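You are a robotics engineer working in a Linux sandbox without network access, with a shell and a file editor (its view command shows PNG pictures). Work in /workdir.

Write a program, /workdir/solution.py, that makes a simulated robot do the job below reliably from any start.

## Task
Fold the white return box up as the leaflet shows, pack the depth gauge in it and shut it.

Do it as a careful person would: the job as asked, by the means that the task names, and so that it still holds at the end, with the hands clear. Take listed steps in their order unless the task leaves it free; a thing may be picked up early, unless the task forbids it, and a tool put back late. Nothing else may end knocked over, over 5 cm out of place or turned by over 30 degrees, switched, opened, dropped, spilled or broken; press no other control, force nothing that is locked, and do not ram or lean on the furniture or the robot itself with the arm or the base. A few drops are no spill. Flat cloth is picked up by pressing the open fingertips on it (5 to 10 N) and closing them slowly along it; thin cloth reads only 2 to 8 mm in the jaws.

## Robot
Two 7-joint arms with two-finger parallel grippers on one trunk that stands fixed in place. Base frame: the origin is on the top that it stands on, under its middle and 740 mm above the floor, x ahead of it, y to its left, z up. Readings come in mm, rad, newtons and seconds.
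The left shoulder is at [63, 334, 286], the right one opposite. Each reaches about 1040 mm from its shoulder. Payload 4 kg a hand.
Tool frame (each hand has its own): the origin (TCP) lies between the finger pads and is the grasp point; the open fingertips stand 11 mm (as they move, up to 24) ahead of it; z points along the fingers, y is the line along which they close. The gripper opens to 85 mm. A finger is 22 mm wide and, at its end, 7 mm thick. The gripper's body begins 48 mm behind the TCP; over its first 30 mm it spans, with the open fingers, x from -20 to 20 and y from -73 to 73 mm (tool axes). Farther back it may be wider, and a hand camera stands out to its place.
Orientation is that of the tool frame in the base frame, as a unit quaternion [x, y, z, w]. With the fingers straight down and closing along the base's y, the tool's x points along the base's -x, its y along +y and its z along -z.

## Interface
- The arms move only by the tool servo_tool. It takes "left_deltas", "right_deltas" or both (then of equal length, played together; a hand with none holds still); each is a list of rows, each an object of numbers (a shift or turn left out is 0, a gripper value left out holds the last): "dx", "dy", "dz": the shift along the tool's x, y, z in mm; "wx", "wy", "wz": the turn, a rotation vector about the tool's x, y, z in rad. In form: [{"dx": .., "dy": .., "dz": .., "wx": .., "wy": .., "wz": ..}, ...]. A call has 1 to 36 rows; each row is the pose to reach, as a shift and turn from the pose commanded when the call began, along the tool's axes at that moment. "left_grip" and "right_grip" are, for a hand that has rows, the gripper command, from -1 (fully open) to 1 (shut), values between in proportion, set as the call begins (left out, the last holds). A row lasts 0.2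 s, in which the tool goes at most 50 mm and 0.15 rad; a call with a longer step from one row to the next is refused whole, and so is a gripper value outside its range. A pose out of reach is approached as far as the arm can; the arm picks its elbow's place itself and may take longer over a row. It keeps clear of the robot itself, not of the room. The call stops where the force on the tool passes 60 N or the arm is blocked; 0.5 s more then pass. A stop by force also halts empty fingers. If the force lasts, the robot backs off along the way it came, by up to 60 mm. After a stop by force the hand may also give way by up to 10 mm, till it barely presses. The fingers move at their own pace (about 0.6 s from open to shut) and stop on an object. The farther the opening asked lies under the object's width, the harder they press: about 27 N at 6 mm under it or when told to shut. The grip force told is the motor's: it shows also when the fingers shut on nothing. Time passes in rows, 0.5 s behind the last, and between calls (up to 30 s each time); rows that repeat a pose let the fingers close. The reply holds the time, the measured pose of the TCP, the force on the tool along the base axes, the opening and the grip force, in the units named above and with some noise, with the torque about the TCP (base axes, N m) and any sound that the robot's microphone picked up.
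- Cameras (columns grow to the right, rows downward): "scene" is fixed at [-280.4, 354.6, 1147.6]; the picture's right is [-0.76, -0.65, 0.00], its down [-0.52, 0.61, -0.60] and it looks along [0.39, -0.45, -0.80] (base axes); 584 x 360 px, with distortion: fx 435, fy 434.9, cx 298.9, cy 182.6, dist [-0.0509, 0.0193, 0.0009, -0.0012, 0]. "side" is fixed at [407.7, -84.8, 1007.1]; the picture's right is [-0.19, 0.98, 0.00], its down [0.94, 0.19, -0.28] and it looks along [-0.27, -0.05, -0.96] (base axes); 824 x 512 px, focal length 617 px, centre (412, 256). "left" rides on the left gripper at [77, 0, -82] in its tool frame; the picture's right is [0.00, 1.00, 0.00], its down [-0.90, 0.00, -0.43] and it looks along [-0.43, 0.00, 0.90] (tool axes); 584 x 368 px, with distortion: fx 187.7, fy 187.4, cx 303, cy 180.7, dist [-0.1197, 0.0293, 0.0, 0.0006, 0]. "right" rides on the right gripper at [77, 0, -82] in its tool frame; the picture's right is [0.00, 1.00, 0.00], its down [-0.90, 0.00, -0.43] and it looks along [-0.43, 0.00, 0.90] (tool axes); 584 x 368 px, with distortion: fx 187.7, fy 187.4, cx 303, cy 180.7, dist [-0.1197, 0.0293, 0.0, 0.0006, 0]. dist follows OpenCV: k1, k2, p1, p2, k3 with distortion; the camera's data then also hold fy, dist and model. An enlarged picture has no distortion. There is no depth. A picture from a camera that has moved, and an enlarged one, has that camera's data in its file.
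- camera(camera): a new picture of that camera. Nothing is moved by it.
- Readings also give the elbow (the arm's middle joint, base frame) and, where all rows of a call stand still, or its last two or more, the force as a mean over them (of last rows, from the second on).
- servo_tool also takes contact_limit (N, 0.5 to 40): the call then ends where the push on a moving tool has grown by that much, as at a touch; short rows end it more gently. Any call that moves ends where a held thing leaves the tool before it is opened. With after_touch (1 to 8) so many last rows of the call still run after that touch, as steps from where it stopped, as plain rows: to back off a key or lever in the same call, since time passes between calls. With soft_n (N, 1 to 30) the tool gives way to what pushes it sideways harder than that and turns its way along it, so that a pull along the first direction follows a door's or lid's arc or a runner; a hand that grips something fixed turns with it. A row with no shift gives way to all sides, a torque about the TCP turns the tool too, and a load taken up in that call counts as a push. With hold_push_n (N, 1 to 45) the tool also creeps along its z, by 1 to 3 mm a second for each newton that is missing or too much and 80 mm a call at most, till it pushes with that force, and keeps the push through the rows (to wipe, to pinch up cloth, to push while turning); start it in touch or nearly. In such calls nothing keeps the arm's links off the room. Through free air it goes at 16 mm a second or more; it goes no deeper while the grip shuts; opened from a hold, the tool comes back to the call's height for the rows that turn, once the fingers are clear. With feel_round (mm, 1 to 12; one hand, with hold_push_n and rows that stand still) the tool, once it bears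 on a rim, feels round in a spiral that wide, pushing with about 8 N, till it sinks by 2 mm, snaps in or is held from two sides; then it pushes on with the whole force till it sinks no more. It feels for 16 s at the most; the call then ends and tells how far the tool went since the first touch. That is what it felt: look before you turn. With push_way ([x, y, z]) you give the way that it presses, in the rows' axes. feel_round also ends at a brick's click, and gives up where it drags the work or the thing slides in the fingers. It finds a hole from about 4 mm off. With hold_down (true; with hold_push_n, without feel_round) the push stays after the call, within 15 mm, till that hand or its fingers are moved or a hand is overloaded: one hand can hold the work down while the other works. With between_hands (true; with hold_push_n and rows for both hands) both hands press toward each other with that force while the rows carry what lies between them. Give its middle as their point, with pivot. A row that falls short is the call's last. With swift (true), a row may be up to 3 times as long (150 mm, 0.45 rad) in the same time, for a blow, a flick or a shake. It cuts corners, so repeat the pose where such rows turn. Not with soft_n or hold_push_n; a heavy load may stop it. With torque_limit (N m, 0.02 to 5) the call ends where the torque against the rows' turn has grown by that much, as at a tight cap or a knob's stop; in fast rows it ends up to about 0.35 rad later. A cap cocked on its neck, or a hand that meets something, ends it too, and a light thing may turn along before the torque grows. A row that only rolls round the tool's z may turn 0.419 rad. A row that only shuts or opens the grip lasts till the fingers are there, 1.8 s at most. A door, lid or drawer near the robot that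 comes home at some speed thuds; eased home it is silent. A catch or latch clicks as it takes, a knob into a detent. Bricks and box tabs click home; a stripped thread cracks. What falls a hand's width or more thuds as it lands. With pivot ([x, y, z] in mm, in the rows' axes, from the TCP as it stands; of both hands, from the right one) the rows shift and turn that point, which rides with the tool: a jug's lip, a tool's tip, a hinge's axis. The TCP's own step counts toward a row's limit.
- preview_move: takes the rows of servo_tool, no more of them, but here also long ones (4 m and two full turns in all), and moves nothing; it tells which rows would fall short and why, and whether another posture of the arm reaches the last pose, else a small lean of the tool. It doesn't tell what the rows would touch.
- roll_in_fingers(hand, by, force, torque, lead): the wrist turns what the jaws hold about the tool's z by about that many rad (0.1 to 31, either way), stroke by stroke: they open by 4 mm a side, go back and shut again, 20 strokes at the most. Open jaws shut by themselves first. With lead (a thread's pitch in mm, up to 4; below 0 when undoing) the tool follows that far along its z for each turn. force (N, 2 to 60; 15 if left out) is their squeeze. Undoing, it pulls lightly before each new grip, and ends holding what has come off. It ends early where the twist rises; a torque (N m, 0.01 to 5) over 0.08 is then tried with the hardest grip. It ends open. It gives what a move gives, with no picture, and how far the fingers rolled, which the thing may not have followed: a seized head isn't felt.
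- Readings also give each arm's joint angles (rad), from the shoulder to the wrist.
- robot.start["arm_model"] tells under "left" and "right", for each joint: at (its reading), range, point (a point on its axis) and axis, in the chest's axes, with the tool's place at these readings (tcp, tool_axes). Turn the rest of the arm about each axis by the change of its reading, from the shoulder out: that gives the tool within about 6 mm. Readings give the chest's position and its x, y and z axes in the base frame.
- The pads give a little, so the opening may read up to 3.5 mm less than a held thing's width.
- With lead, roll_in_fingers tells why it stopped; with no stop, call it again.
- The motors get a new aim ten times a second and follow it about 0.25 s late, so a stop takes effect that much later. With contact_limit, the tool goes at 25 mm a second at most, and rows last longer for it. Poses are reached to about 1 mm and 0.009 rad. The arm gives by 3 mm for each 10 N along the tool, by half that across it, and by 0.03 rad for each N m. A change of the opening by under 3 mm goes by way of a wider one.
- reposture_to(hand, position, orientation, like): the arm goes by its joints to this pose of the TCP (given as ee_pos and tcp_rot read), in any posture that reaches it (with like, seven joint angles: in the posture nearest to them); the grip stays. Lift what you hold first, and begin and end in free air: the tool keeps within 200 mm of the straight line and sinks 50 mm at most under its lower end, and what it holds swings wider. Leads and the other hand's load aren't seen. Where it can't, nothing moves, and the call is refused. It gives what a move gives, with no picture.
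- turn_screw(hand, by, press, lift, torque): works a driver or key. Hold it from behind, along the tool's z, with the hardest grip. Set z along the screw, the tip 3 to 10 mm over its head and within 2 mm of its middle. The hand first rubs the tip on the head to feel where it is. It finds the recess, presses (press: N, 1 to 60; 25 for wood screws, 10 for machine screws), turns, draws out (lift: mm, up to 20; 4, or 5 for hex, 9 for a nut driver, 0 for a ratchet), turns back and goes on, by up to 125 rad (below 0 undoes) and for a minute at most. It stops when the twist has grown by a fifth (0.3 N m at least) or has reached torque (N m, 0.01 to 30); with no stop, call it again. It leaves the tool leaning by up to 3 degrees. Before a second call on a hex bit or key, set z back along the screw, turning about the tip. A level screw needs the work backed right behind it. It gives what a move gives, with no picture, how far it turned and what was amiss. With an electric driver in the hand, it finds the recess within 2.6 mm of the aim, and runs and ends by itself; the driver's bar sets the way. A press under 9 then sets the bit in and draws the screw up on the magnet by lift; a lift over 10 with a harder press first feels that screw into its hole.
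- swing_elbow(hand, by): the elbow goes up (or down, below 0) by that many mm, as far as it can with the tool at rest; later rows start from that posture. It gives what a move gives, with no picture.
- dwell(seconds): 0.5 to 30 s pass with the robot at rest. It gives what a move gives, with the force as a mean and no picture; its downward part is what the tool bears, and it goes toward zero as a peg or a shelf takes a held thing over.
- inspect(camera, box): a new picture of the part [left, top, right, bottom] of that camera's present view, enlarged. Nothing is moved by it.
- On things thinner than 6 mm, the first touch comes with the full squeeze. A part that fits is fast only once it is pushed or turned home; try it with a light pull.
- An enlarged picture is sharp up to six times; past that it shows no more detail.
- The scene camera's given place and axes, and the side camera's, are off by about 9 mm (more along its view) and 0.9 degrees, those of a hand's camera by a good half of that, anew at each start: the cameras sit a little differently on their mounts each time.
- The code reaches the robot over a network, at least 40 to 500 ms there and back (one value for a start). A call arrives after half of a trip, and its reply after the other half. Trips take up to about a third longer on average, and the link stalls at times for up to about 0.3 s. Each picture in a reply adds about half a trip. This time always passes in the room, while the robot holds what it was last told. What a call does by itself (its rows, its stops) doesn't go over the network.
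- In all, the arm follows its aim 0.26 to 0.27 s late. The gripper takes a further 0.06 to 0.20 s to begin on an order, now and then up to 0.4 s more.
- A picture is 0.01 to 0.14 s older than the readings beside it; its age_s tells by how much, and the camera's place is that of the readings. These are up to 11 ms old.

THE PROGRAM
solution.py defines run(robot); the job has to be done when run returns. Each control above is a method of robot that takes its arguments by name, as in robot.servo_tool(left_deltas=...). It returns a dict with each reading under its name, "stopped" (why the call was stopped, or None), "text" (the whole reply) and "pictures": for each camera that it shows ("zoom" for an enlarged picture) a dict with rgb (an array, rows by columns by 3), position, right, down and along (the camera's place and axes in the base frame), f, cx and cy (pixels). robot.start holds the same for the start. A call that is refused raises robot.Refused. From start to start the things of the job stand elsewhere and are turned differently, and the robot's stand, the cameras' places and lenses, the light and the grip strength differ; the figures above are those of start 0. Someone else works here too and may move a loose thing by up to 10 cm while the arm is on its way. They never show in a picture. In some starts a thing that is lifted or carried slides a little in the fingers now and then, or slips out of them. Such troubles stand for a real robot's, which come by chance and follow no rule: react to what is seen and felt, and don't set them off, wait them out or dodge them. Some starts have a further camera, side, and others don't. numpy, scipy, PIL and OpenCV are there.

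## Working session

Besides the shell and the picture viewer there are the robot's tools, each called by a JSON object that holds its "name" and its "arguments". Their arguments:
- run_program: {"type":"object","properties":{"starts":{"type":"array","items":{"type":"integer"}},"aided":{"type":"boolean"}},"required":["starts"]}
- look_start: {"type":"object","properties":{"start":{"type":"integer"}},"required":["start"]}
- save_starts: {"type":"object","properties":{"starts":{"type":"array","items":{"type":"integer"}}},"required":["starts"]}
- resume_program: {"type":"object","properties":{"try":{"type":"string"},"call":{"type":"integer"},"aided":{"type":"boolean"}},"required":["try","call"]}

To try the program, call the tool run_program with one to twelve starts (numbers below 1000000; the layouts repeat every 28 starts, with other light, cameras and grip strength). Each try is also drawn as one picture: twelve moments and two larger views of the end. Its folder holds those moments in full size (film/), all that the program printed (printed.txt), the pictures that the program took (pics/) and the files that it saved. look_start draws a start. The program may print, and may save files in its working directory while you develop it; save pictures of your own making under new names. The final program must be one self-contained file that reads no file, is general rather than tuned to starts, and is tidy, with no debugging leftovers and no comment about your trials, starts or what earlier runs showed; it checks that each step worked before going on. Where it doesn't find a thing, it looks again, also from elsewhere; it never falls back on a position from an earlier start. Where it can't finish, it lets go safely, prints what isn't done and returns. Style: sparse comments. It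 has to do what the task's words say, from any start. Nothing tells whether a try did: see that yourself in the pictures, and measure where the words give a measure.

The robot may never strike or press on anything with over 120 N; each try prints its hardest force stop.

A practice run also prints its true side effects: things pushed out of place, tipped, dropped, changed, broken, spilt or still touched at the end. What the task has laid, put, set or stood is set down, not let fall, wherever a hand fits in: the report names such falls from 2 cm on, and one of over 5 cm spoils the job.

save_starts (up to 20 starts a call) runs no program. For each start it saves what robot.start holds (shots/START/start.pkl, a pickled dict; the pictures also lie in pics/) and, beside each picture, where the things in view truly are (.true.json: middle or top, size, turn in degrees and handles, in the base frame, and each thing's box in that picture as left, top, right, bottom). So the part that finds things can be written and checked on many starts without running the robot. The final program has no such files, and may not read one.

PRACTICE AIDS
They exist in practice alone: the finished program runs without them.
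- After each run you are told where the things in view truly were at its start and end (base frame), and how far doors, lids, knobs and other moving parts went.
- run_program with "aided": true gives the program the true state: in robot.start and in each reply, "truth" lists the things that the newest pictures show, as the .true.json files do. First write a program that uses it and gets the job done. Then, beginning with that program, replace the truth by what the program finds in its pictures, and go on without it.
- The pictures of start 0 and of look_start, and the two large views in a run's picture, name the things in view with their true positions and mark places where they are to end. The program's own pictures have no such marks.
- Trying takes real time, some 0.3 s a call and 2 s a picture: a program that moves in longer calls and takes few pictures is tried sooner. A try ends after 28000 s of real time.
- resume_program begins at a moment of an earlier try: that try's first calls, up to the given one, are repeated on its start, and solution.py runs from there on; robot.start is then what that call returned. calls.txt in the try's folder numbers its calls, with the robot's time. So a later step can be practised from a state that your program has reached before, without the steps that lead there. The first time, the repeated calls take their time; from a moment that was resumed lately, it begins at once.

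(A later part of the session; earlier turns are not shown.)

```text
truly, at the end (base frame, mm): white return box middle [180.0, 88.0, 2.0], turned 170.0 degrees; depth gauge middle [181.0, 88.0, 13.0], turned -9.0 degrees; white return box inside top [180.0, 87.0, 3.0], turned 170.0 degrees; white return box lid middle [179.0, 84.0, 39.0], turned to 91.3 degrees (shut 90.0, open 0.0); white return box wall top middle [190.0, 146.0, 41.0], turned to 85.4 degrees (shut 90.0, open 0.0); white return box back wall middle [169.0, 28.0, 21.0], turned to 90.6 degrees (shut 90.0, open 0.0); white return box lid flap middle [189.0, 139.0, 22.0], turned to 89.1 degrees (shut 90.0, open 0.0); white return box inner wall middle [189.0, 142.0, 22.0], turned to 93.5 degrees (shut 90.0, open 0.0); white return box front wall middle [190.0, 149.0, 21.0], turned to 89.2 degrees (shut 90.0, open 0.0); white return box left lid wing middle [256.0, 73.0, 24.0], turned to 87.0 degrees (shut 90.0, open 0.0); white return box right lid wing middle [103.0, 99.0, 24.0], turned to 87.0 degrees (shut 90.0, open 0.0); white return box left back ear middle [229.0, 21.0, 21.0], turned to 90.0 degrees (shut 90.0, open 0.0); white return box right back ear middle [111.0, 41.0, 21.0], turned to 90.0 degrees (shut 90.0, open 0.0); white return box left side middle [260.0, 74.0, 21.0], turned to 89.3 degrees (shut 90.0, open 0.0); white return box right side middle [99.0, 102.0, 21.0], turned to 89.1 degrees (shut 90.0, open 0.0); white return box left front ear middle [246.0, 136.0, 21.0], turned to 89.5 degrees (shut 90.0, open 0.0)
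truly, parts that move: white return box left back ear turns from 90 (shut) to 0 (open) degrees: 0 at the start, -71.8 to 150.6 on the way, 90 at the end; white return box left side turns from 90 (shut) to 0 (open) degrees: 0 at the start, 0 to 158.8 on the way, 89.3 at the end; white return box left lid wing turns from 90 (shut) to 0 (open) degrees: 0 at the start, 0 to 118.5 on the way, 87 at the end; white return box left front ear turns from 90 (shut) to 0 (open) degrees: -0 at the start, -71.9 to 152.5 on the way, 89.5 at the end; white return box front wall turns from 90 (shut) to 0 (open) degrees: -0 at the start, -0 to 90.8 on the way, 89.2 at the end; white return box wall top turns from 90 (shut) to 0 (open) degrees: -0 at the start, -0 to 139.5 on the way, 85.4 at the end; white return box back wall turns from 90 (shut) to 0 (open) degrees: -0 at the start, -0.3 to 90.7 on the way, 90.6 at the end; white return box inner wall turns from 90 (shut) to 0 (open) degrees: 0 at the start, 0 to 106.1 on the way, 93.5 at the end
inner wall: a pose was out of reach
The box is folded, packed and shut.

start 223: the program ran to its end; ended at 1103 s after 516 calls; force stops 0; side effects: none; picture: runs/088_start223/film.png
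truly, at the start (base frame, mm): white return box middle [241.0, -110.0, 2.0], turned 81.0 degrees; depth gauge middle [244.0, 254.0, 10.0], turned 22.0 degrees; white return box inside top [240.0, -110.0, 3.0], turned 81.0 degrees; white return box inner wall middle [366.0, -130.0, 2.0], turned to -0.0 degrees (shut 90.0, open 0.0); white return box wall top middle [344.0, -127.0, 2.0], turned to -0.0 degrees (shut 90.0, open 0.0); white return box front wall middle [322.0, -123.0, 2.0], turned to -0.0 degrees (shut 90.0, open 0.0); white return box left front ear middle [307.0, -223.0, 2.0], turned to -0.0 degrees (shut 90.0, open 0.0); white return box right front ear middle [339.0, -24.0, 2.0], turned to -0.0 degrees (shut 90.0, open 0.0); white return box left side middle [225.0, -210.0, 2.0], turned to 0.0 degrees (shut 90.0, open 0.0); white return box right side middle [257.0, -10.0, 2.0], turned to 0.0 degrees (shut 90.0, open 0.0); white return box back wall middle [161.0, -97.0, 2.0], turned to -0.0 degrees (shut 90.0, open 0.0); white return box left back ear middle [146.0, -197.0, 2.0], turned to 0.0 degrees (shut 90.0, open 0.0)
truly, at the end (base frame, mm): white return box middle [257.0, 35.0, 2.0], turned -20.0 degrees; depth gauge middle [255.0, 37.0, 13.0], turned -16.0 degrees; white return box inside top [257.0, 37.0, 3.0], turned -20.0 degrees; white return box lid middle [258.0, 39.0, 39.0], turned to 91.3 degrees (shut 90.0, open 0.0); white return box wall top middle [236.0, -20.0, 41.0], turned to 87.1 degrees (shut 90.0, open 0.0); white return box back wall middle [278.0, 93.0, 21.0], turned to 90.6 degrees (shut 90.0, open 0.0); white return box lid flap middle [239.0, -13.0, 22.0], turned to 89.0 degrees (shut 90.0, open 0.0); white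 return box inner wall middle [238.0, -16.0, 22.0], turned to 91.8 degrees (shut 90.0, open 0.0); white return box front wall middle [235.0, -23.0, 21.0], turned to 89.2 degrees (shut 90.0, open 0.0); white return box right lid wing middle [331.0, 10.0, 24.0], turned to 87.0 degrees (shut 90.0, open 0.0); white return box left lid wing middle [185.0, 65.0, 24.0], turned to 87.0 degrees (shut 90.0, open 0.0); white return box right back ear middle [333.0, 69.0, 21.0], turned to 90.0 degrees (shut 90.0, open 0.0); white return box left back ear middle [221.0, 110.0, 21.0], turned to 90.0 degrees (shut 90.0, open 0.0); white return box right side middle [334.0, 7.0, 21.0], turned to 89.1 degrees (shut 90.0, open 0.0); white return box left side middle [180.0, 63.0, 21.0], turned to 89.1 degrees (shut 90.0, open 0.0); white return box right front ear middle [290.0, -40.0, 21.0], turned to 89.5 degrees (shut 90.0, open 0.0)
truly, parts that move: white return box inner wall turns from 90 (shut) to 0 (open) degrees: -0 at the start, -0 to 107.5 on the way, 91.8 at the end; white return box wall top turns from 90 (shut) to 0 (open) degrees: -0 at the start, -0 to 140.1 on the way, 87.1 at the end; white return box front wall turns from 90 (shut) to 0 (open) degrees: -0 at the start, -0 to 90.9 on the way, 89.2 at the end; white return box left front ear turns from 90 (shut) to 0 (open) degrees: -0 at the start, -70.8 to 153.7 on the way, 89.5 at the end; white return box right front ear turns from 90 (shut) to 0 (open) degrees: -0 at the start, -69.1 to 145.9 on the way, 89.5 at the end; white return box left side turns from 90 (shut) to 0 (open) degrees: 0 at the start, 0 to 158.5 on the way, 89.1 at the end; white return box right side turns from 90 (shut) to 0 (open) degrees: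 0 at the start, -0.1 to 158.2 on the way, 89.1 at the end; white return box back wall turns from 90 (shut) to 0 (open) degrees: -0 at the start, -0.2 to 90.7 on the way, 90.6 at the end
The box is folded, packed and shut.

start 212: the program ran to its end; ended at 1176 s after 531 calls; force stops 0; side effects: none; picture: runs/088_start212/film.png
truly, at the start (base frame, mm): white return box middle [368.0, 405.0, 2.0], turned -56.0 degrees; depth gauge middle [50.0, 154.0, 10.0], turned 60.0 degrees; white return box inside top [369.0, 406.0, 3.0], turned -56.0 degrees; leaflet middle [518.0, 186.0, 133.0], turned -132.0 degrees; white return box lid middle [499.0, 492.0, 2.0], turned to -0.0 degrees (shut 90.0, open 0.0); white return box back wall middle [436.0, 450.0, 2.0], turned to -0.0 degrees (shut 90.0, open 0.0); white return box right front ear middle [355.0, 276.0, 2.0], turned to -0.0 degrees (shut 90.0, open 0.0); white return box left lid wing middle [450.0, 570.0, 2.0], turned to 0.0 degrees (shut 90.0, open 0.0); white return box lid flap middle [559.0, 532.0, 2.0], turned to 0.0 degrees (shut 90.0, open 0.0); white return box left back ear middle [379.0, 534.0, 2.0], turned to 0.0 degrees (shut 90.0, open 0.0); white return box right lid wing middle [552.0, 418.0, 2.0], turned to 0.0 degrees (shut 90.0, open 0.0); white return box right back ear middle [491.0, 366.0, 2.0], turned to 0.0 degrees (shut 90.0, open 0.0); white return box left side middle [312.0, 490.0, 2.0], turned to 0.0 degrees (shut 90.0, open 0.0); white return box right side middle [424.0, 321.0, 2.0], turned to 0.0 degrees (shut 90.0, open 0.0); white return box inner wall middle [262.0, 335.0, 2.0], turned to 0.0 degrees (shut 90.0, open 0.0); white return box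 front wall middle [300.0, 360.0, 2.0], turned to -0.0 degrees (shut 90.0, open 0.0)
truly, at the end (base frame, mm): white return box middle [346.0, 321.0, 2.0], turned 119.0 degrees; depth gauge middle [348.0, 318.0, 13.0], turned -54.0 degrees; white return box inside top [344.0, 321.0, 3.0], turned 119.0 degrees; white return box lid middle [342.0, 319.0, 41.0], turned to 89.3 degrees (shut 90.0, open 0.0); white return box wall top middle [397.0, 350.0, 41.0], turned to 85.2 degrees (shut 90.0, open 0.0); white return box lid flap middle [391.0, 347.0, 25.0], turned to 90.9 degrees (shut 90.0, open 0.0); white return box back wall middle [292.0, 291.0, 21.0], turned to 90.6 degrees (shut 90.0, open 0.0); white return box inner wall middle [394.0, 348.0, 22.0], turned to 93.7 degrees (shut 90.0, open 0.0); white return box left lid wing middle [382.0, 252.0, 26.0], turned to 86.8 degrees (shut 90.0, open 0.0); white return box right lid wing middle [306.0, 388.0, 26.0], turned to 86.8 degrees (shut 90.0, open 0.0); white return box front wall middle [400.0, 352.0, 21.0], turned to 89.2 degrees (shut 90.0, open 0.0); white return box left back ear middle [324.0, 241.0, 21.0], turned to 90.0 degrees (shut 90.0, open 0.0); white return box right back ear middle [266.0, 345.0, 21.0], turned to 90.0 degrees (shut 90.0, open 0.0); white return box left side middle [386.0, 250.0, 21.0], turned to 88.8 degrees (shut 90.0, open 0.0); white return box right side middle [306.0, 393.0, 21.0], turned to 88.8 degrees (shut 90.0, open 0.0); white return box left front ear middle [425.0, 300.0, 21.0], turned to 89.5 degrees (shut 90.0, open 0.0)
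truly, parts that move: white return box lid turns from 90 (shut) to 0 (open) degrees: -0 at the start, -0.2 to 89.3 on the way, 89.3 at the end; white return box back wall turns from 90 (shut) to 0 (open) degrees: -0 at the start, -0.3 to 90.7 on the way, 90.6 at the end; white return box right front ear turns from 90 (shut) to 0 (open) degrees: -0 at the start, -30.2 to 148.2 on the way, 89.5 at the end; white return box left lid wing turns from 90 (shut) to 0 (open) degrees: 0 at the start, 0 to 113.4 on the way, 86.8 at the end; white return box lid flap turns from 90 (shut) to 0 (open) degrees: 0 at the start, 0 to 124.7 on the way, 90.9 at the end; white return box left back ear turns from 90 (shut) to 0 (open) degrees: 0 at the start, -69.8 to 149.9 on the way, 90 at the end; white return box right lid wing turns from 90 (shut) to 0 (open) degrees: 0 at the start, -0.1 to 105.4 on the way, 86.8 at the end; white return box right back ear turns from 90 (shut) to 0 (open) degrees: 0 at the start, -30.2 to 148.1 on the way, 90 at the end
The box is folded, packed and shut.

start 213: the program ran to its end; ended at 1147 s after 549 calls; force stops 0; side effects: none; picture: runs/088_start213/film.png
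truly, at the start (base frame, mm): white return box middle [173.0, -65.0, 2.0], turned 143.0 degrees; depth gauge middle [131.0, 129.0, 10.0], turned 55.0 degrees; white return box inside top [172.0, -66.0, 3.0], turned 143.0 degrees; white return box left front ear middle [303.0, -60.0, 2.0], turned to -0.0 degrees (shut 90.0, open 0.0); white return box left side middle [254.0, -126.0, 2.0], turned to 0.0 degrees (shut 90.0, open 0.0); white return box inner wall middle [250.0, 36.0, 2.0], turned to 0.0 degrees (shut 90.0, open 0.0); white return box wall top middle [236.0, 18.0, 2.0], turned to -0.0 degrees (shut 90.0, open 0.0); white return box left back ear middle [205.0, -190.0, 2.0], turned to 0.0 degrees (shut 90.0, open 0.0); white return box front wall middle [222.0, 0.0, 2.0], turned to -0.0 degrees (shut 90.0, open 0.0); white return box right front ear middle [143.0, 62.0, 2.0], turned to -0.0 degrees (shut 90.0, open 0.0); white return box left lid wing middle [149.0, -247.0, 2.0], turned to 0.0 degrees (shut 90.0, open 0.0)
truly, at the end (base frame, mm): white return box middle [252.0, 34.0, 2.0], turned -20.0 degrees; depth gauge middle [247.0, 36.0, 13.0], turned -19.0 degrees; white return box inside top [252.0, 36.0, 3.0], turned -20.0 degrees; white return box lid middle [253.0, 39.0, 39.0], turned to 90.9 degrees (shut 90.0, open 0.0); white return box wall top middle [231.0, -21.0, 41.0], turned to 86.8 degrees (shut 90.0, open 0.0); white return box back wall middle [273.0, 92.0, 21.0], turned to 90.6 degrees (shut 90.0, open 0.0); white return box lid flap middle [234.0, -14.0, 22.0], turned to 89.4 degrees (shut 90.0, open 0.0); white return box front wall middle [230.0, -24.0, 21.0], turned to 89.2 degrees (shut 90.0, open 0.0); white return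 box inner wall middle [233.0, -17.0, 22.0], turned to 92.1 degrees (shut 90.0, open 0.0); white return box right lid wing middle [325.0, 10.0, 25.0], turned to 87.0 degrees (shut 90.0, open 0.0); white return box left lid wing middle [180.0, 64.0, 25.0], turned to 87.0 degrees (shut 90.0, open 0.0); white return box right back ear middle [328.0, 68.0, 21.0], turned to 90.0 degrees (shut 90.0, open 0.0); white return box left back ear middle [216.0, 110.0, 21.0], turned to 90.0 degrees (shut 90.0, open 0.0); white return box right front ear middle [285.0, -40.0, 21.0], turned to 89.5 degrees (shut 90.0, open 0.0); white return box right side middle [328.0, 6.0, 21.0], turned to 89.1 degrees (shut 90.0, open 0.0); white return box left side middle [175.0, 63.0, 21.0], turned to 89.1 degrees (shut 90.0, open 0.0)
truly, parts that move: white return box left front ear turns from 90 (shut) to 0 (open) degrees: -0 at the start, -52.1 to 148.9 on the way, 89.5 at the end; white return box left side turns from 90 (shut) to 0 (open) degrees: 0 at the start, -0.1 to 153.3 on the way, 89.1 at the end; white return box inner wall turns from 90 (shut) to 0 (open) degrees: 0 at the start, 0 to 105.7 on the way, 92.1 at the end; white return box wall top turns from 90 (shut) to 0 (open) degrees: -0 at the start, -0 to 141.6 on the way, 86.8 at the end; white return box left back ear turns from 90 (shut) to 0 (open) degrees: 0 at the start, -52 to 148.5 on the way, 90 at the end; white return box front wall turns from 90 (shut) to 0 (open) degrees: -0 at the start, -0 to 90.7 on the way, 89.2 at the end; white return box right front ear turns from 90 (shut) to 0 (open) degrees: -0 at the start, -69.4 to 148.5 on the way, 89.5 at the end; white return box left lid wing turns from 90 (shut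) to 0 (open) degrees: 0 at the start, 0 to 119 on the way, 87 at the end
The box is folded, packed and shut.

start 214: the program ran to its end; ended at 1165 s after 505 calls; force stops 0; side effects: none; picture: runs/088_start214/film.png
truly, at the start (base frame, mm): white return box middle [214.0, -99.0, 2.0], turned 86.0 degrees; depth gauge middle [235.0, 80.0, 10.0], turned -135.0 degrees; white return box inside top [212.0, -99.0, 3.0], turned 86.0 degrees; white return box right front ear middle [303.0, -5.0, 2.0], turned to -0.0 degrees (shut 90.0, open 0.0); white return box inner wall middle [340.0, -108.0, 2.0], turned to -0.0 degrees (shut 90.0, open 0.0); white return box right side middle [221.0, 2.0, 2.0], turned to 0.0 degrees (shut 90.0, open 0.0); white return box wall top middle [318.0, -107.0, 2.0], turned to -0.0 degrees (shut 90.0, open 0.0); white return box front wall middle [295.0, -105.0, 2.0], turned to -0.0 degrees (shut 90.0, open 0.0); white return box left front ear middle [289.0, -206.0, 2.0], turned to -0.0 degrees (shut 90.0, open 0.0); white return box left side middle [206.0, -200.0, 2.0], turned to 0.0 degrees (shut 90.0, open 0.0); white return box right back ear middle [141.0, 7.0, 2.0], turned to 0.0 degrees (shut 90.0, open 0.0); white return box back wall middle [133.0, -93.0, 2.0], turned to -0.0 degrees (shut 90.0, open 0.0)
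truly, at the end (base frame, mm): white return box middle [257.0, 37.0, 2.0], turned -21.0 degrees; depth gauge middle [258.0, 37.0, 13.0], turned -23.0 degrees; white return box inside top [257.0, 38.0, 3.0], turned -21.0 degrees; white return box lid middle [258.0, 41.0, 38.0], turned to 92.1 degrees (shut 90.0, open 0.0); white return box wall top middle [236.0, -18.0, 41.0], turned to 84.5 degrees (shut 90.0, open 0.0); white return box back wall middle [279.0, 94.0, 21.0], turned to 90.6 degrees (shut 90.0, open 0.0); white return box inner wall middle [237.0, -14.0, 22.0], turned to 94.4 degrees (shut 90.0, open 0.0); white return box lid flap middle [238.0, -11.0, 20.0], turned to 88.3 degrees (shut 90.0, open 0.0); white return box front wall middle [235.0, -21.0, 21.0], turned to 89.2 degrees (shut 90.0, open 0.0); white return box left lid wing middle [185.0, 67.0, 24.0], turned to 87.0 degrees (shut 90.0, open 0.0); white return box right lid wing middle [330.0, 12.0, 24.0], turned to 87.2 degrees (shut 90.0, open 0.0); white return box left back ear middle [222.0, 112.0, 21.0], turned to 90.0 degrees (shut 90.0, open 0.0); white return box right back ear middle [333.0, 70.0, 21.0], turned to 90.0 degrees (shut 90.0, open 0.0); white return box right side middle [333.0, 8.0, 21.0], turned to 90.3 degrees (shut 90.0, open 0.0); white return box left side middle [180.0, 66.0, 21.0], turned to 89.3 degrees (shut 90.0, open 0.0); white return box left front ear middle [182.0, 3.0, 21.0], turned to 89.5 degrees (shut 90.0, open 0.0)
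truly, parts that move: white return box right front ear turns from 90 (shut) to 0 (open) degrees: -0 at the start, -65.1 to 149.1 on the way, 89.5 at the end; white return box inner wall turns from 90 (shut) to 0 (open) degrees: -0 at the start, -0 to 109.5 on the way, 94.4 at the end; white return box right side turns from 90 (shut) to 0 (open) degrees: 0 at the start, 0 to 157.1 on the way, 90.3 at the end; white return box wall top turns from 90 (shut) to 0 (open) degrees: -0 at the start, -0 to 138.1 on the way, 84.5 at the end; white return box front wall turns from 90 (shut) to 0 (open) degrees: -0 at the start, -0 to 90.9 on the way, 89.2 at the end; white return box left front ear turns from 90 (shut) to 0 (open) degrees: -0 at the start, -64.3 to 152.5 on the way, 89.5 at the end; white return box left side turns from 90 (shut) to 0 (open) degrees: 0 at the start, 0 to 157.1 on the way, 89.3 at the end; white return box right back ear turns from 90 (shut) to 0 (open) degrees: 0 at the start, -65.1 to 152.8 on the way, 90 at the end
The box is folded, packed and shut.

start 216: the program ran to its end; ended at 883 s after 425 calls; force stops 0; side effects: none; picture: runs/088_start216/film.png
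truly, at the start (base frame, mm): white return box middle [494.0, 324.0, 2.0], turned 138.0 degrees; depth gauge middle [735.0, 380.0, 10.0], turned 127.0 degrees; white return box inside top [492.0, 323.0, 3.0], turned 138.0 degrees; leaflet middle [299.0, 518.0, 133.0], turned 27.0 degrees; white return box left lid wing middle [455.0, 144.0, 2.0], turned to 0.0 degrees (shut 90.0, open 0.0); white return box left back ear middle [515.0, 197.0, 2.0], turned to 0.0 degrees (shut 90.0, open 0.0); white return box lid flap middle [340.0, 154.0, 2.0], turned to 0.0 degrees (shut 90.0, open 0.0); white return box lid middle [388.0, 207.0, 2.0], turned to -0.0 degrees (shut 90.0, open 0.0); white return box right front ear middle [474.0, 453.0, 2.0], turned to -0.0 degrees (shut 90.0, open 0.0); white return box right side middle [418.0, 392.0, 2.0], turned to 0.0 degrees (shut 90.0, open 0.0); white return box back wall middle [439.0, 264.0, 2.0], turned to -0.0 degrees (shut 90.0, open 0.0); white return box right back ear middle [365.0, 332.0, 2.0], turned to 0.0 degrees (shut 90.0, open 0.0); white return box front wall middle [548.0, 384.0, 2.0], turned to -0.0 degrees (shut 90.0, open 0.0); white return box left side middle [569.0, 256.0, 2.0], turned to 0.0 degrees (shut 90.0, open 0.0); white return box wall top middle [563.0, 401.0, 2.0], turned to -0.0 degrees (shut 90.0, open 0.0); white return box inner wall middle [578.0, 418.0, 2.0], turned to 0.0 degrees (shut 90.0, open 0.0)
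truly, at the end (base frame, mm): white return box middle [375.0, 147.0, 2.0], turned -160.0 degrees; depth gauge middle [373.0, 150.0, 13.0], turned -160.0 degrees; white return box inside top [376.0, 146.0, 3.0], turned -160.0 degrees; white return box lid middle [377.0, 143.0, 39.0], turned to 91.3 degrees (shut 90.0, open 0.0); white return box wall top middle [355.0, 202.0, 41.0], turned to 86.7 degrees (shut 90.0, open 0.0); white return box back wall middle [397.0, 90.0, 21.0], turned to 90.6 degrees (shut 90.0, open 0.0); white return box lid flap middle [358.0, 196.0, 22.0], turned to 89.1 degrees (shut 90.0, open 0.0); white return box inner wall middle [357.0, 199.0, 22.0], turned to 92.2 degrees (shut 90.0, open 0.0); white return box front wall middle [354.0, 205.0, 21.0], turned to 89.2 degrees (shut 90.0, open 0.0); white return box right lid wing middle [303.0, 118.0, 24.0], turned to 87.0 degrees (shut 90.0, open 0.0); white return box left lid wing middle [449.0, 172.0, 24.0], turned to 87.0 degrees (shut 90.0, open 0.0); white return box right back ear middle [340.0, 72.0, 21.0], turned to 90.0 degrees (shut 90.0, open 0.0); white return box left back ear middle [451.0, 113.0, 21.0], turned to 90.0 degrees (shut 90.0, open 0.0); white return box right side middle [299.0, 119.0, 21.0], turned to 89.1 degrees (shut 90.0, open 0.0); white return box left side middle [452.0, 176.0, 21.0], turned to 89.1 degrees (shut 90.0, open 0.0); white return box right front ear middle [301.0, 182.0, 21.0], turned to 89.5 degrees (shut 90.0, open 0.0)
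truly, parts that move: white return box left lid wing turns from 90 (shut) to 0 (open) degrees: 0 at the start, 0 to 109.9 on the way, 87 at the end; white return box left back ear turns from 90 (shut) to 0 (open) degrees: 0 at the start, -28.3 to 150 on the way, 90 at the end; white return box lid flap turns from 90 (shut) to 0 (open) degrees: 0 at the start, 0 to 127.8 on the way, 89.1 at the end; white return box lid turns from 90 (shut) to 0 (open) degrees: -0 at the start, -0.3 to 91.3 on the way, 91.3 at the end; white return box right front ear turns from 90 (shut) to 0 (open) degrees: -0 at the start, -67.5 to 150.4 on the way, 89.5 at the end; white return box right side turns from 90 (shut) to 0 (open) degrees: 0 at the start, 0 to 158 on the way, 89.1 at the end; white return box back wall turns from 90 (shut) to 0 (open) degrees: -0 at the start, -0.2 to 90.7 on the way, 90.6 at the end; white return box right back ear turns from 90 (shut) to 0 (open) degrees: 0 at the start, -67.5 to 150.1 on the way, 90 at the end
The box is folded, packed and shut.
```

```bash
cd /workdir; cut -c1-230 runs/088_start211/dbg.txt | head -70; for s in 222 208; do echo == $s; grep -B3 -A3 -E "REACH|stop" runs/088_start$s/dbg.txt | cut -c1-260; done; grep -c FAILED runs/088*/dbg.txt | tr '\n' ' '
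```

```text
0 LEFT SIDE t51 88,-168,-183 l2 r12
  L3  ls 79
  > 200,-41,-260 off 
1 RIGHT SIDE t115 200,-41,-260 l1 r7
  L8  rs 83
  gauge 61,171,70 -> 150,-600,-90
  > 141,-157,-360 off 
2 RIGHT EARS t248 141,-157,-360 l2 r11
   REACH ['left hand out of reach, approached as far as the arm can: row 10 (row 10: the arm would meet the other arm; short by 9.0 mm and 0.0 rad)']
!! right ears: a pose was out of reach
   REACH ['left hand out of reach, approached as far as the arm can: row 1 (row 1: the arm would meet the other arm; short by 18.0 mm and 0.0 rad)']
   REACH ['left hand out of reach, approached as far as the arm can: row 1 (row 1: the arm would meet the other arm; short by 9.0 mm and 0.0 rad)']
   REACH ['left hand out of reach, approached as far as the arm can: row 1 (row 1: the arm would meet the other arm; short by 19.0 mm and 0.0 rad)']
  L14  rfe -3 rbe -35
   REACH ['left hand out of reach, approached as far as the arm can: row 1 (row 1: the arm would meet the other arm; short by 13.0 mm and 0.0 rad)']
   REACH ['left hand out of reach, approached as far as the arm can: row 1']
   elbow l 267 -> 267 1.0s
  > 141,-140,-351 off 
2 RIGHT EARS t353 141,-140,-351 l2 r11
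  L19  rfe 82 rbe 81
  > 158,62,-241 off 
  > 142,160,-180 off 
3 LEFT EARS t470 142,160,-180 r4 r12
  L26  lfe 80 lbe 79
  > 100,175,-260 off 
  > 84,157,-270 off 
4 TOP t585 84,157,-270 r4 r16
   stop row 26 (left hand): the arm was blocked (arm near the other arm) -0,0,4 2,0,2 do act
!! crease of the top: stopped in row 26 (left hand): the arm was blocked (arm near the other arm); the commanded pose is now the measured one
  L33  top 51
4 TOP t628 48,156,-271 r4 r17
  L36  top 66
5 FRONT WALL t674 46,156,-271 r4 r17
  L38 FAILED
  L39  fro 43 top 70
   REACH ["left hand out of reach, approached as far as the arm can: row 4 (row 4: the arm would meet the robot's body; short by 4.0 mm and 0.0 rad)"]
!! inner wall: a pose was out of reach
  > 121,139,-280 off 
6 INNER WALL t768 121,139,-280 r7 r19
   heard click, click
  L46  fro 89 top 82 inn 96
  > 159,19,-191 off 
  > 159,-1,-200 off 
7 LEFT WING t880 159,-1,-200 l0 r9
  L53  lw 50
  > 137,100,-70 off 
  > 162,21,10 off 
  > 159,1,20 off 
8 RIGHT WING t998 159,1,20 r3 r8
  L62  rw 52
  > 82,179,100 off 
9 FLAP t1081 82,179,100 l0 r15
  L67  fla 66
  > 158,41,40 off 
  > 161,59,-21 off 
  > 164,80,-30 off 
10 LID OFF THE TABLE t1214 164,80,-30 l3 r16
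  L76  bac 25
  > 138,157,-80 off 
11 BACK WALL t1282 138,157,-80 r3 r22
  L80 FAILED
  L81  bac 49 lid 19
12 DEPTH GAUGE t1330 138,157,-80 r0 r14
  gauge 147,-600,270 -> 134,156,460
  > 137,140,-109 off 
  > 162,60,-191 off 
13 WINGS t1446 162,60,-191 l1 r-9
  L91  bac 91 lid 55 lw 85 rw 85
14 FLAP AND LID t1508 159,65,-190 r5 r-11
  L94  bac 91 lid 91 fla 88
== 222
  > 204,-221,-160 off 
6 INNER WALL t859 204,-221,-160 l4 r27
   elbow r 116 -> 111 1.8s
   REACH ['left hand out of reach, approached as far as the arm can: row 17 (row 17: the arm would meet the other arm; short by 3.0 mm and 0.052 rad)']
!! inner wall: a pose was out of reach
   REACH ['left hand out of reach, approached as far as the arm can: row 1 (row 1: the arm would meet the other arm; short by 23.0 mm and 0.0 rad)']
   REACH ['left hand out of reach, approached as far as the arm can: row 1 (row 1: the arm would meet the other arm; short by 20.0 mm and 0.0 rad)']
  L53  fro 47 top 73 inn 23
6 INNER WALL t896 204,-223,-160 l1 r21
   heard click, click
== 208
  gauge 212,20,252 -> 250,-550,90
   stop row 10 (left hand): the force on the tool changed by as much as was asked; the  0,-0,4 1,0,-1 arrange slide
!! left side: stopped in row 10 (left hand): the force on the tool changed by as much as was asked; the commanded pose now lies on the row's line, as far along as the tool got
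  > 249,-3,198 off 9,-63,-22
0 LEFT SIDE t179 251,-3,198 l0 r16
  L8  ls 83
runs/088_start205/dbg.txt:2 runs/088_start208/dbg.txt:1 runs/088_start211/dbg.txt:2 runs/088_start212/dbg.txt:1 runs/088_start213/dbg.txt:2 runs/088_start214/dbg.txt:1 runs/088_start216/dbg.txt:0 runs/088_start218/dbg.txt:1 runs/088_start219/dbg.txt:1 runs/088_start221/dbg.txt:2 runs/088_start222/dbg.txt:2 runs/088_start223/dbg.txt:3 
```

```bash
cd /workdir && cat src/d_plan.py
```

```text
# ---------------------------------------------------------------- planning

HOVER, GRASP_Z, CARRY_Z, OVER_WALL_Z = 215, 22, 34, 71
REST = {h: (vec(410, 220 * k, 390), tool(0)) for h, k in OUTWARD.items()}


def walls(folds):
    """The points of standing walls that a hand can pinch, with the hand's heading."""
    sides = [(84 * sx, 0, 90) for sx, side in SIDES.items() if folds.get(f'{side} side', 0) > 59]
    return [(x, -58, 0) for x in (0, -35, 35) if folds.get('front', 0) > 75] + sides


def handles(folds):
    """Poses that slide the box, by a wall or else by pressing on it, and the least radius that they turn it on."""
    spots = ((0, 0, 0, 150), (0, 0, 90, 150), (0, 157, 0, 140), (0, 157, 90, 140),
             (101, 0, 0, 60), (-101, 0, 0, 60), (0, -126, 90, 80), (0, 229, 90, 60))
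    return ([(finger((x, y, 14), heading + k), 0) for x, y, heading in walls(folds) for k in (0, 180)] or
            [(tip_at((x, y, CARD), tool(heading + k), (0, 0, finger_reach(85))), radius)
             for x, y, heading, radius in spots for k in (0, 180)])


def gauge_pose(place, z, lean):
    """The hand on the gauge at (x, y, heading), leaning along its length."""
    return vec(*place[:2], z + abs(lean) / 7), rot_z(place[2]) @ tool(0, (lean, 0))


def penalty(room):
    return np.clip(15 - room, 0, None) / 2 + 4 * np.clip(-room, 0, 20)


def nearest(grid, place):
    return np.unravel_index(norm(offset(grid, place) * (1, 1, 2)).argmin(), grid.shape[:3])


def distances(toll, start):
    """What it costs to get from the start to each cell of a grid over x, y and turn."""
    strides = norm(ground((0, 0), (1, 1), 1)[:, :, None] + np.outer((-1, 0, 1), (0, 0, 1)))
    far = np.full(toll.shape, np.inf)
    far[start] = 0
    for _ in range(max(toll.shape) + 15):
        around = np.pad(np.pad(far, ((0, 0), (0, 0), (1, 1)), 'wrap'), ((1, 1), (1, 1), (0, 0)), 'edge')
        far = np.minimum(far, ndimage.grey_erosion(around, structure=-strides)[1:-1, 1:-1, 1:-1] + toll)
    return far


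def course(grid, far, goal):
    cells = [goal]
    while True:
        near = [(i, j, k % far.shape[2])
                for i, j, k in np.array(cells[0]) + list(itertools.product((0, -1, 1), repeat=3))
                if 0 <= i < far.shape[0] and 0 <= j < far.shape[1]]
        at = min(near, key=lambda n: far[n])
        if not 0 < far[at] < far[cells[0]]:
            return np.array([grid[n] for n in cells])
        cells.insert(0, at)


class Stance:
    """One way to do a step: poses in the box frame that the working and the holding hand must reach."""

    def __init__(self, work, hold, way=None):
        self.work, self.hold, self.way = work, hold, way


class Planner:
    """Chooses where the box lies for each step, how it gets there, and how the hands travel."""
    AMPLE = 30

    def __init__(self, arms, card, table):
        self.arms, self.card, self.table, self.tolls = arms, card, table, {}
        self.slipped = []  # spots at which a hand has just failed to take the box along
        self.grid = np.stack(np.meshgrid(np.arange(80., 661, 20), np.arange(-560., 561, 20), np.arange(0., 360, 10),
                                         indexing='ij'), -1)

    def room(self, h, pose):
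        centres, radii = self.arms.balls(h, *pose)
        clearance = (self.table.clearance(centres[..., :12, :]) - radii[:12]).min(-1)
        return np.minimum(self.arms.ease(h, *pose, centres, radii), clearance)

    def reach(self, h, spots):
        """The room with the fingers down on these spots and the camera outward."""
        return self.room(h, (spots, rot_z(bearing(spots - self.arms.shoulder[h])) @ tool(0)))

    def work_room(self, h, pose):
        """The room, or less where the hand has fallen short before."""
        hand = self.arms.balls(h, *pose)[0][..., :9, :2]
        return np.min([self.room(h, pose)] + [norm(hand - spot).max(-1) - 25 for spot in self.arms.barred[h]], 0)

    def box_room(self, places, folds):
        borne = place_points(places, vec((70, -50, 0), (-70, -50, 0), (50, 90, 0), (-50, 90, 0)))
        room = np.minimum(self.table.inside(borne).min(-1), self.AMPLE)
        live = room > -20
        points = place_points(places[live], self.card.outline(vec(0, 0, 0), folds))
        feet = norm(points[..., None, :2] - self.arms.feet).min(-1) - FOOT - 3
        feet = np.where(points[..., 2] > 2 * CARD, feet, np.maximum(feet + 15, 15 + feet / 10))
        room[live] = np.minimum(room[live], np.minimum(feet, self.table.clearance(points) - 5).min(-1))
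        return room

    def step_room(self, places, step, least=-40):
        """The best margin that the step has at each place, and the index of the choice that gives it."""
        base = np.minimum(self.box_room(places, step.before), self.box_room(places, step.after))
        borne = self.table.inside(place_points(places, step.borne)).min(-1)
        base = np.minimum(np.minimum(base, step.margin(places)), borne)
        if step.sequel:
            base = np.minimum(base, self.step_room(places, step.sequel, least)[0])
        best, choice = np.full(len(places), float(least)), np.zeros(len(places), int)
        for index, (h, stance) in enumerate(step.choices):
            room, g = base - 0.3 * index, OTHER[h]
            if step.force:
                room = np.minimum(room, self.table.inside(place_pose(places, stance.hold[0])[0]) - 36)
            tests = [{g: p} for p in stance.hold] + [{h: p} for p in stance.work]
            tests += [{k: above(p[0], HOVER)} for k, p in ((h, stance.work), (g, stance.hold)) if p]
            tests += [{h: a, g: b} for a, b in zip(stance.work, stance.hold + stance.hold[-1:] * len(stance.work))]
            tests += [{h: above(stance.work[0], HOVER), g: above(b, z)} for b in stance.hold[:1] for z in (0, HOVER)]
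            tests += [{h: raised(stance.work[-1], 180), g: raised(b, 180)} for b in stance.hold[-1:]]
            for test in tests:
                live = room > best
                poses = {k: place_pose(places[live], p) for k, p in test.items()}
                margin = self.arms.apart(poses, skip=8) if len(poses) == 2 else self.work_room(*poses.popitem())
                room[live] = np.minimum(room[live], margin)
            choice[room > best] = index
            best = np.maximum(best, room)
        for place in step.failed_at:
            best = np.minimum(best, np.maximum(norm(offset(places, place) * (1, 1, 2)) - 30, -3))
        return best, choice

    def handle_room(self, h, places, handle, radius):
        pose = place_pose(places, handle)
        room = np.minimum(self.work_room(h, pose), self.room(h, place_pose(places, above(handle, HOVER))) + 5)
        return np.minimum(room, self.table.inside(pose[0]) - 55) if radius else room

    def toll(self, folds):
        """How awkward it is to slide the box through each place of the grid."""
        key = (*(folds.get(n, 0) > 30 for n in ('left front ear', 'flap', 'back')), *walls(folds))
        if key not in self.tolls:
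            room = self.box_room(self.grid, folds)
            places, reach = self.grid[room > -20], np.full(np.sum(room > -20), -60.)
            for (handle, radius), h in itertools.product(handles(folds), HANDS):
                live = reach < 15
                reach[live] = np.maximum(reach[live], self.handle_room(h, places[live], handle, radius))
            room[room > -20] = np.minimum(room[room > -20], reach)
            self.tolls[key] = penalty(room)
        return self.tolls[key]

    def goal(self, place, steps):
        """The grid's index of a place that suits the first step, and as many of the next as may be."""
        toll = self.toll(steps[0].before)
        far = distances(toll, nearest(self.grid, place))
        cells = np.random.default_rng(0).permutation(np.flatnonzero(toll < 7))
        for count in (4000, 30000):
            cells_tried = cells[:count]
            places = self.grid.reshape(-1, 3)[cells_tried]
            room = self.step_room(places, steps[0], -15)[0]
            if np.sum(room > 18) >= 10:
                break
        worth = 3 * np.minimum(room, 18) + 0.3 * room - 0.4 * far.flat[cells_tried]
        for step in steps[1:]:
            live = room > 8
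            room[live] = np.minimum(room[live], self.step_room(places[live], step, 8)[0])
            worth += 8 * np.clip((room - 8) / 12, 0, 1)
        return np.unravel_index(cells_tried[worth.argmax()], far.shape)

    def box_course(self, place, folds, goal):
        return course(self.grid, distances(self.toll(folds), nearest(self.grid, place)), goal)

    def hop(self, place, folds, places):
        """The longest straight slide along the places that one hand can make: hand, handle and line."""
        options = []
        for k, goal in enumerate(places):
            change = offset(goal, place)
            line = place + np.linspace(0, 1, 16)[:, None] * change
            if k and (norm(change[:2]) > 230 or abs(change[2]) > 130):
                break
            tightest = min(self.box_room(np.r_[[place], places[:k + 1]], folds).min(), 10)
            loss = tightest - self.box_room(line, folds).min()
            for (handle, radius), h in itertools.product(handles(folds), HANDS):
                room = self.handle_room(h, line, handle, radius).min()
                slip = radius * np.radians(abs(change[2])) - norm(np.diff(place_pose(line, handle)[0], axis=0)).sum()
                worth = k + 2 * min(room, 5) + min(room, 40) / 50 - 2 * max(0, loss - 4) - max(0, slip) / 4
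                worth -= 8 * min(3, sum(norm(handle[0] - spot) < 1 for spot in self.slipped))
                options.append((worth, h, handle, line))
        return max(options, key=lambda o: o[0])[1:]

    def grasps(self, h, gauge, rim):
        """The ways to take the gauge, as (room, flip, lean)."""
        for flip, lean in itertools.product((0, 180), (0, 15, -15, 30, -30)):
            poses = stacked([gauge_pose(gauge + (0, 0, flip), z, lean) for z in (GRASP_Z, HOVER)])
            yield min(self.work_room(h, poses).min(), self.off_card(h, poses, rim)), flip, lean

    def off_card(self, h, poses, rim):
        centres, radii = self.arms.balls(h, *poses)
        return (norm(centres[:, 1:7, None] - rim) - radii[1:7, None]).min()

    def takers(self, gauge, rim):
        room = {h: max(self.grasps(h, gauge, rim))[0] for h in HANDS}
        return [h for h in HANDS if room[h] >= min(10, max(room.values()))]

    def carry(self, gauge, rim, ends):
        """A low way for the gauge to the best of the ends: the hand, its lean, and (x, y, heading, z) along it."""
        spots, options = ground((250, 0), (500, 800), 20, CARRY_Z)[:, :, None], []
        gap = lambda points, others: norm(points[..., None, :2] - others[:, :2]).min(-1, initial=1e3)
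        free = np.minimum(gap(spots, rim[rim[:, 2] > 47]) - 100, gap(spots, self.arms.feet) - FOOT - 60)
        near_wall = lambda points: gap(points, rim[rim[:, 2] > 8]) < 80
        risk = 4 * (self.table.inside(spots) < 25) + near_wall(spots)
        for h in HANDS:
            S, grasps = self.arms.shoulder[h], list(self.grasps(h, gauge, rim))
            far = distances(risk + penalty(np.minimum(free, self.reach(h, spots))), nearest(spots, gauge))
            for rank, end in enumerate(ends):
                cell = nearest(spots, end)
                track = np.r_[[gauge], course(spots, far, cell)[:-1], [end]]
                heights = np.where(near_wall(track), OVER_WALL_Z, CARRY_Z)
                for room, flip, lean in sorted(grasps, key=lambda g: abs(g[2]) / 4 - min(g[0], 25))[:5]:
                    headings = vec(gauge[2] + flip, end[2])
                    rolls = wrap(headings - bearing(track[[0, -1]] - S))
                    track[:, 2] = bearing(track - S) + np.interp(range(len(track)), (0, max(1, len(track) - 6)), rolls)
                    poses = stacked([gauge_pose(p, z, lean) for p, z in (*zip(track, heights), (end, HOVER))])
                    room = min(25, room, self.work_room(h, poses).min(), self.off_card(h, poses, rim) + 10)
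                    cost = far[cell] / 6 + abs(rolls[1] - rolls[0]) / 60 + rank / 10 + abs(lean) / 5
                    options.append((room + min(room, 0) - cost, h, lean, np.c_[track, heights]))
        return max(options, key=lambda o: o[0])[1:]

    def parking(self, gauge, places):
        """Places for the gauge well away from these places of the box."""
        spots = ground((250, 0), (350, 700), 50, GRASP_Z).reshape(-1, 3)
        room = np.min([norm(spots[:, None, :2] - places[:, :2]).min(1) - 330, self.table.inside(spots) - 50,
                       self.table.clearance(spots) - 110,
                       norm(spots[:, None, :2] - self.arms.feet).min(1) - FOOT - 110], 0)
        reach = np.max([self.reach(h, spots) for h in HANDS], 0)
        room = np.minimum(np.minimum(room, 3 * reach), 40)
        spots = sorted(spots[room > room.max() - 20], key=lambda spot: norm(spot[:2] - gauge[:2]))
        return [vec(*spot[:2], heading) for spot in spots[::1 + len(spots) // 12] for heading in (-90, 0, 90)]

    def aside(self, h, others):
        """A pose for the hand, clear of the other hand's poses."""
        S, options = self.arms.shoulder[h], []
        for r, a, z in itertools.product((320, 420), range(-105, 106, 15), (HOVER + 30, 360)):
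            pose = vec(*(S[:2] + r * vec(*cs(a))), z), tool(a)
            apart = self.arms.apart({h: stacked([pose]), OTHER[h]: others}).min()
            room = min(2 * self.room(h, pose), apart, 70)
            options.append((room - 0.03 * norm(pose[0] - self.arms.aim[h][0]), pose))
        return max(options, key=lambda o: o[0])[1]

    def route(self, h, start, goal, height):
        start = above(start, height)
        arcs = [[start, *self.arms.swing(h, start, above(goal, height), 14, bulge), goal]
                for bulge in (0, 60, -60, 120, -110, -160)]
        return max(arcs, key=lambda arc: min(self.room(h, stacked(arc[2:-2])).min(), 10))

    def rate(self, plan, height, then):
        """For goals reached one after another: the cost, how much the arms would overlap, and the moves."""
        now, legs, cost, overlap = dict(self.arms.aim), [], len(plan) + height / 100, 0
        for leg in plan:
            legs.append({h: self.route(h, now[h], goal, height) for h, goal in leg.items()})
            poses = {h: stacked(legs[-1].get(h, [now[h]])) for h in HANDS}
            gaps = self.arms.apart(poses)
            overlap = max(overlap, min(0, gaps[0], gaps[-1]) - gaps.min())
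            for room in (gaps - 10, *(self.room(h, poses[h]) for h in leg)):
                toll = penalty(room)
                cost += toll.max() - max(toll[0], toll[-1] * (leg is plan[-1])) + toll.mean() / len(plan)
            now.update(leg)
        for h, later in then.items():
            cost += 2 * penalty(self.arms.apart({h: stacked(later), OTHER[h]: now[OTHER[h]]}).min() - 20)
        return cost, overlap, legs

    def routes(self, goals, then):
        """Moves that bring the hands to their goals; then holds poses that one of them takes afterwards."""
        in_turn = lambda poses: [[{h: poses[h]} for h in order] for order in itertools.permutations(poses, 2)]
        plans, options = [[goals]] + in_turn(goals), []
        for h, g in ((h, OTHER[h]) for h in goals):
            swept = stacked(self.route(h, self.arms.aim[h], goals[h], HOVER) + then.get(h, []))
            plans.append([{g: self.aside(g, swept)}, {h: goals[h]}] + [{g: goals[g]} for _ in {g} & set(goals)])
        for retreat in [[]] + in_turn(REST):
            options += [self.rate(retreat + plan, height, then) for plan in plans for height in (HOVER, 280, 345)]
            cost, overlap, legs = min(options, key=lambda o: o[0])
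            if cost < 25:
                break
        if overlap > 15:
            raise Setback("the arms are in each other's way")
        return legs
```

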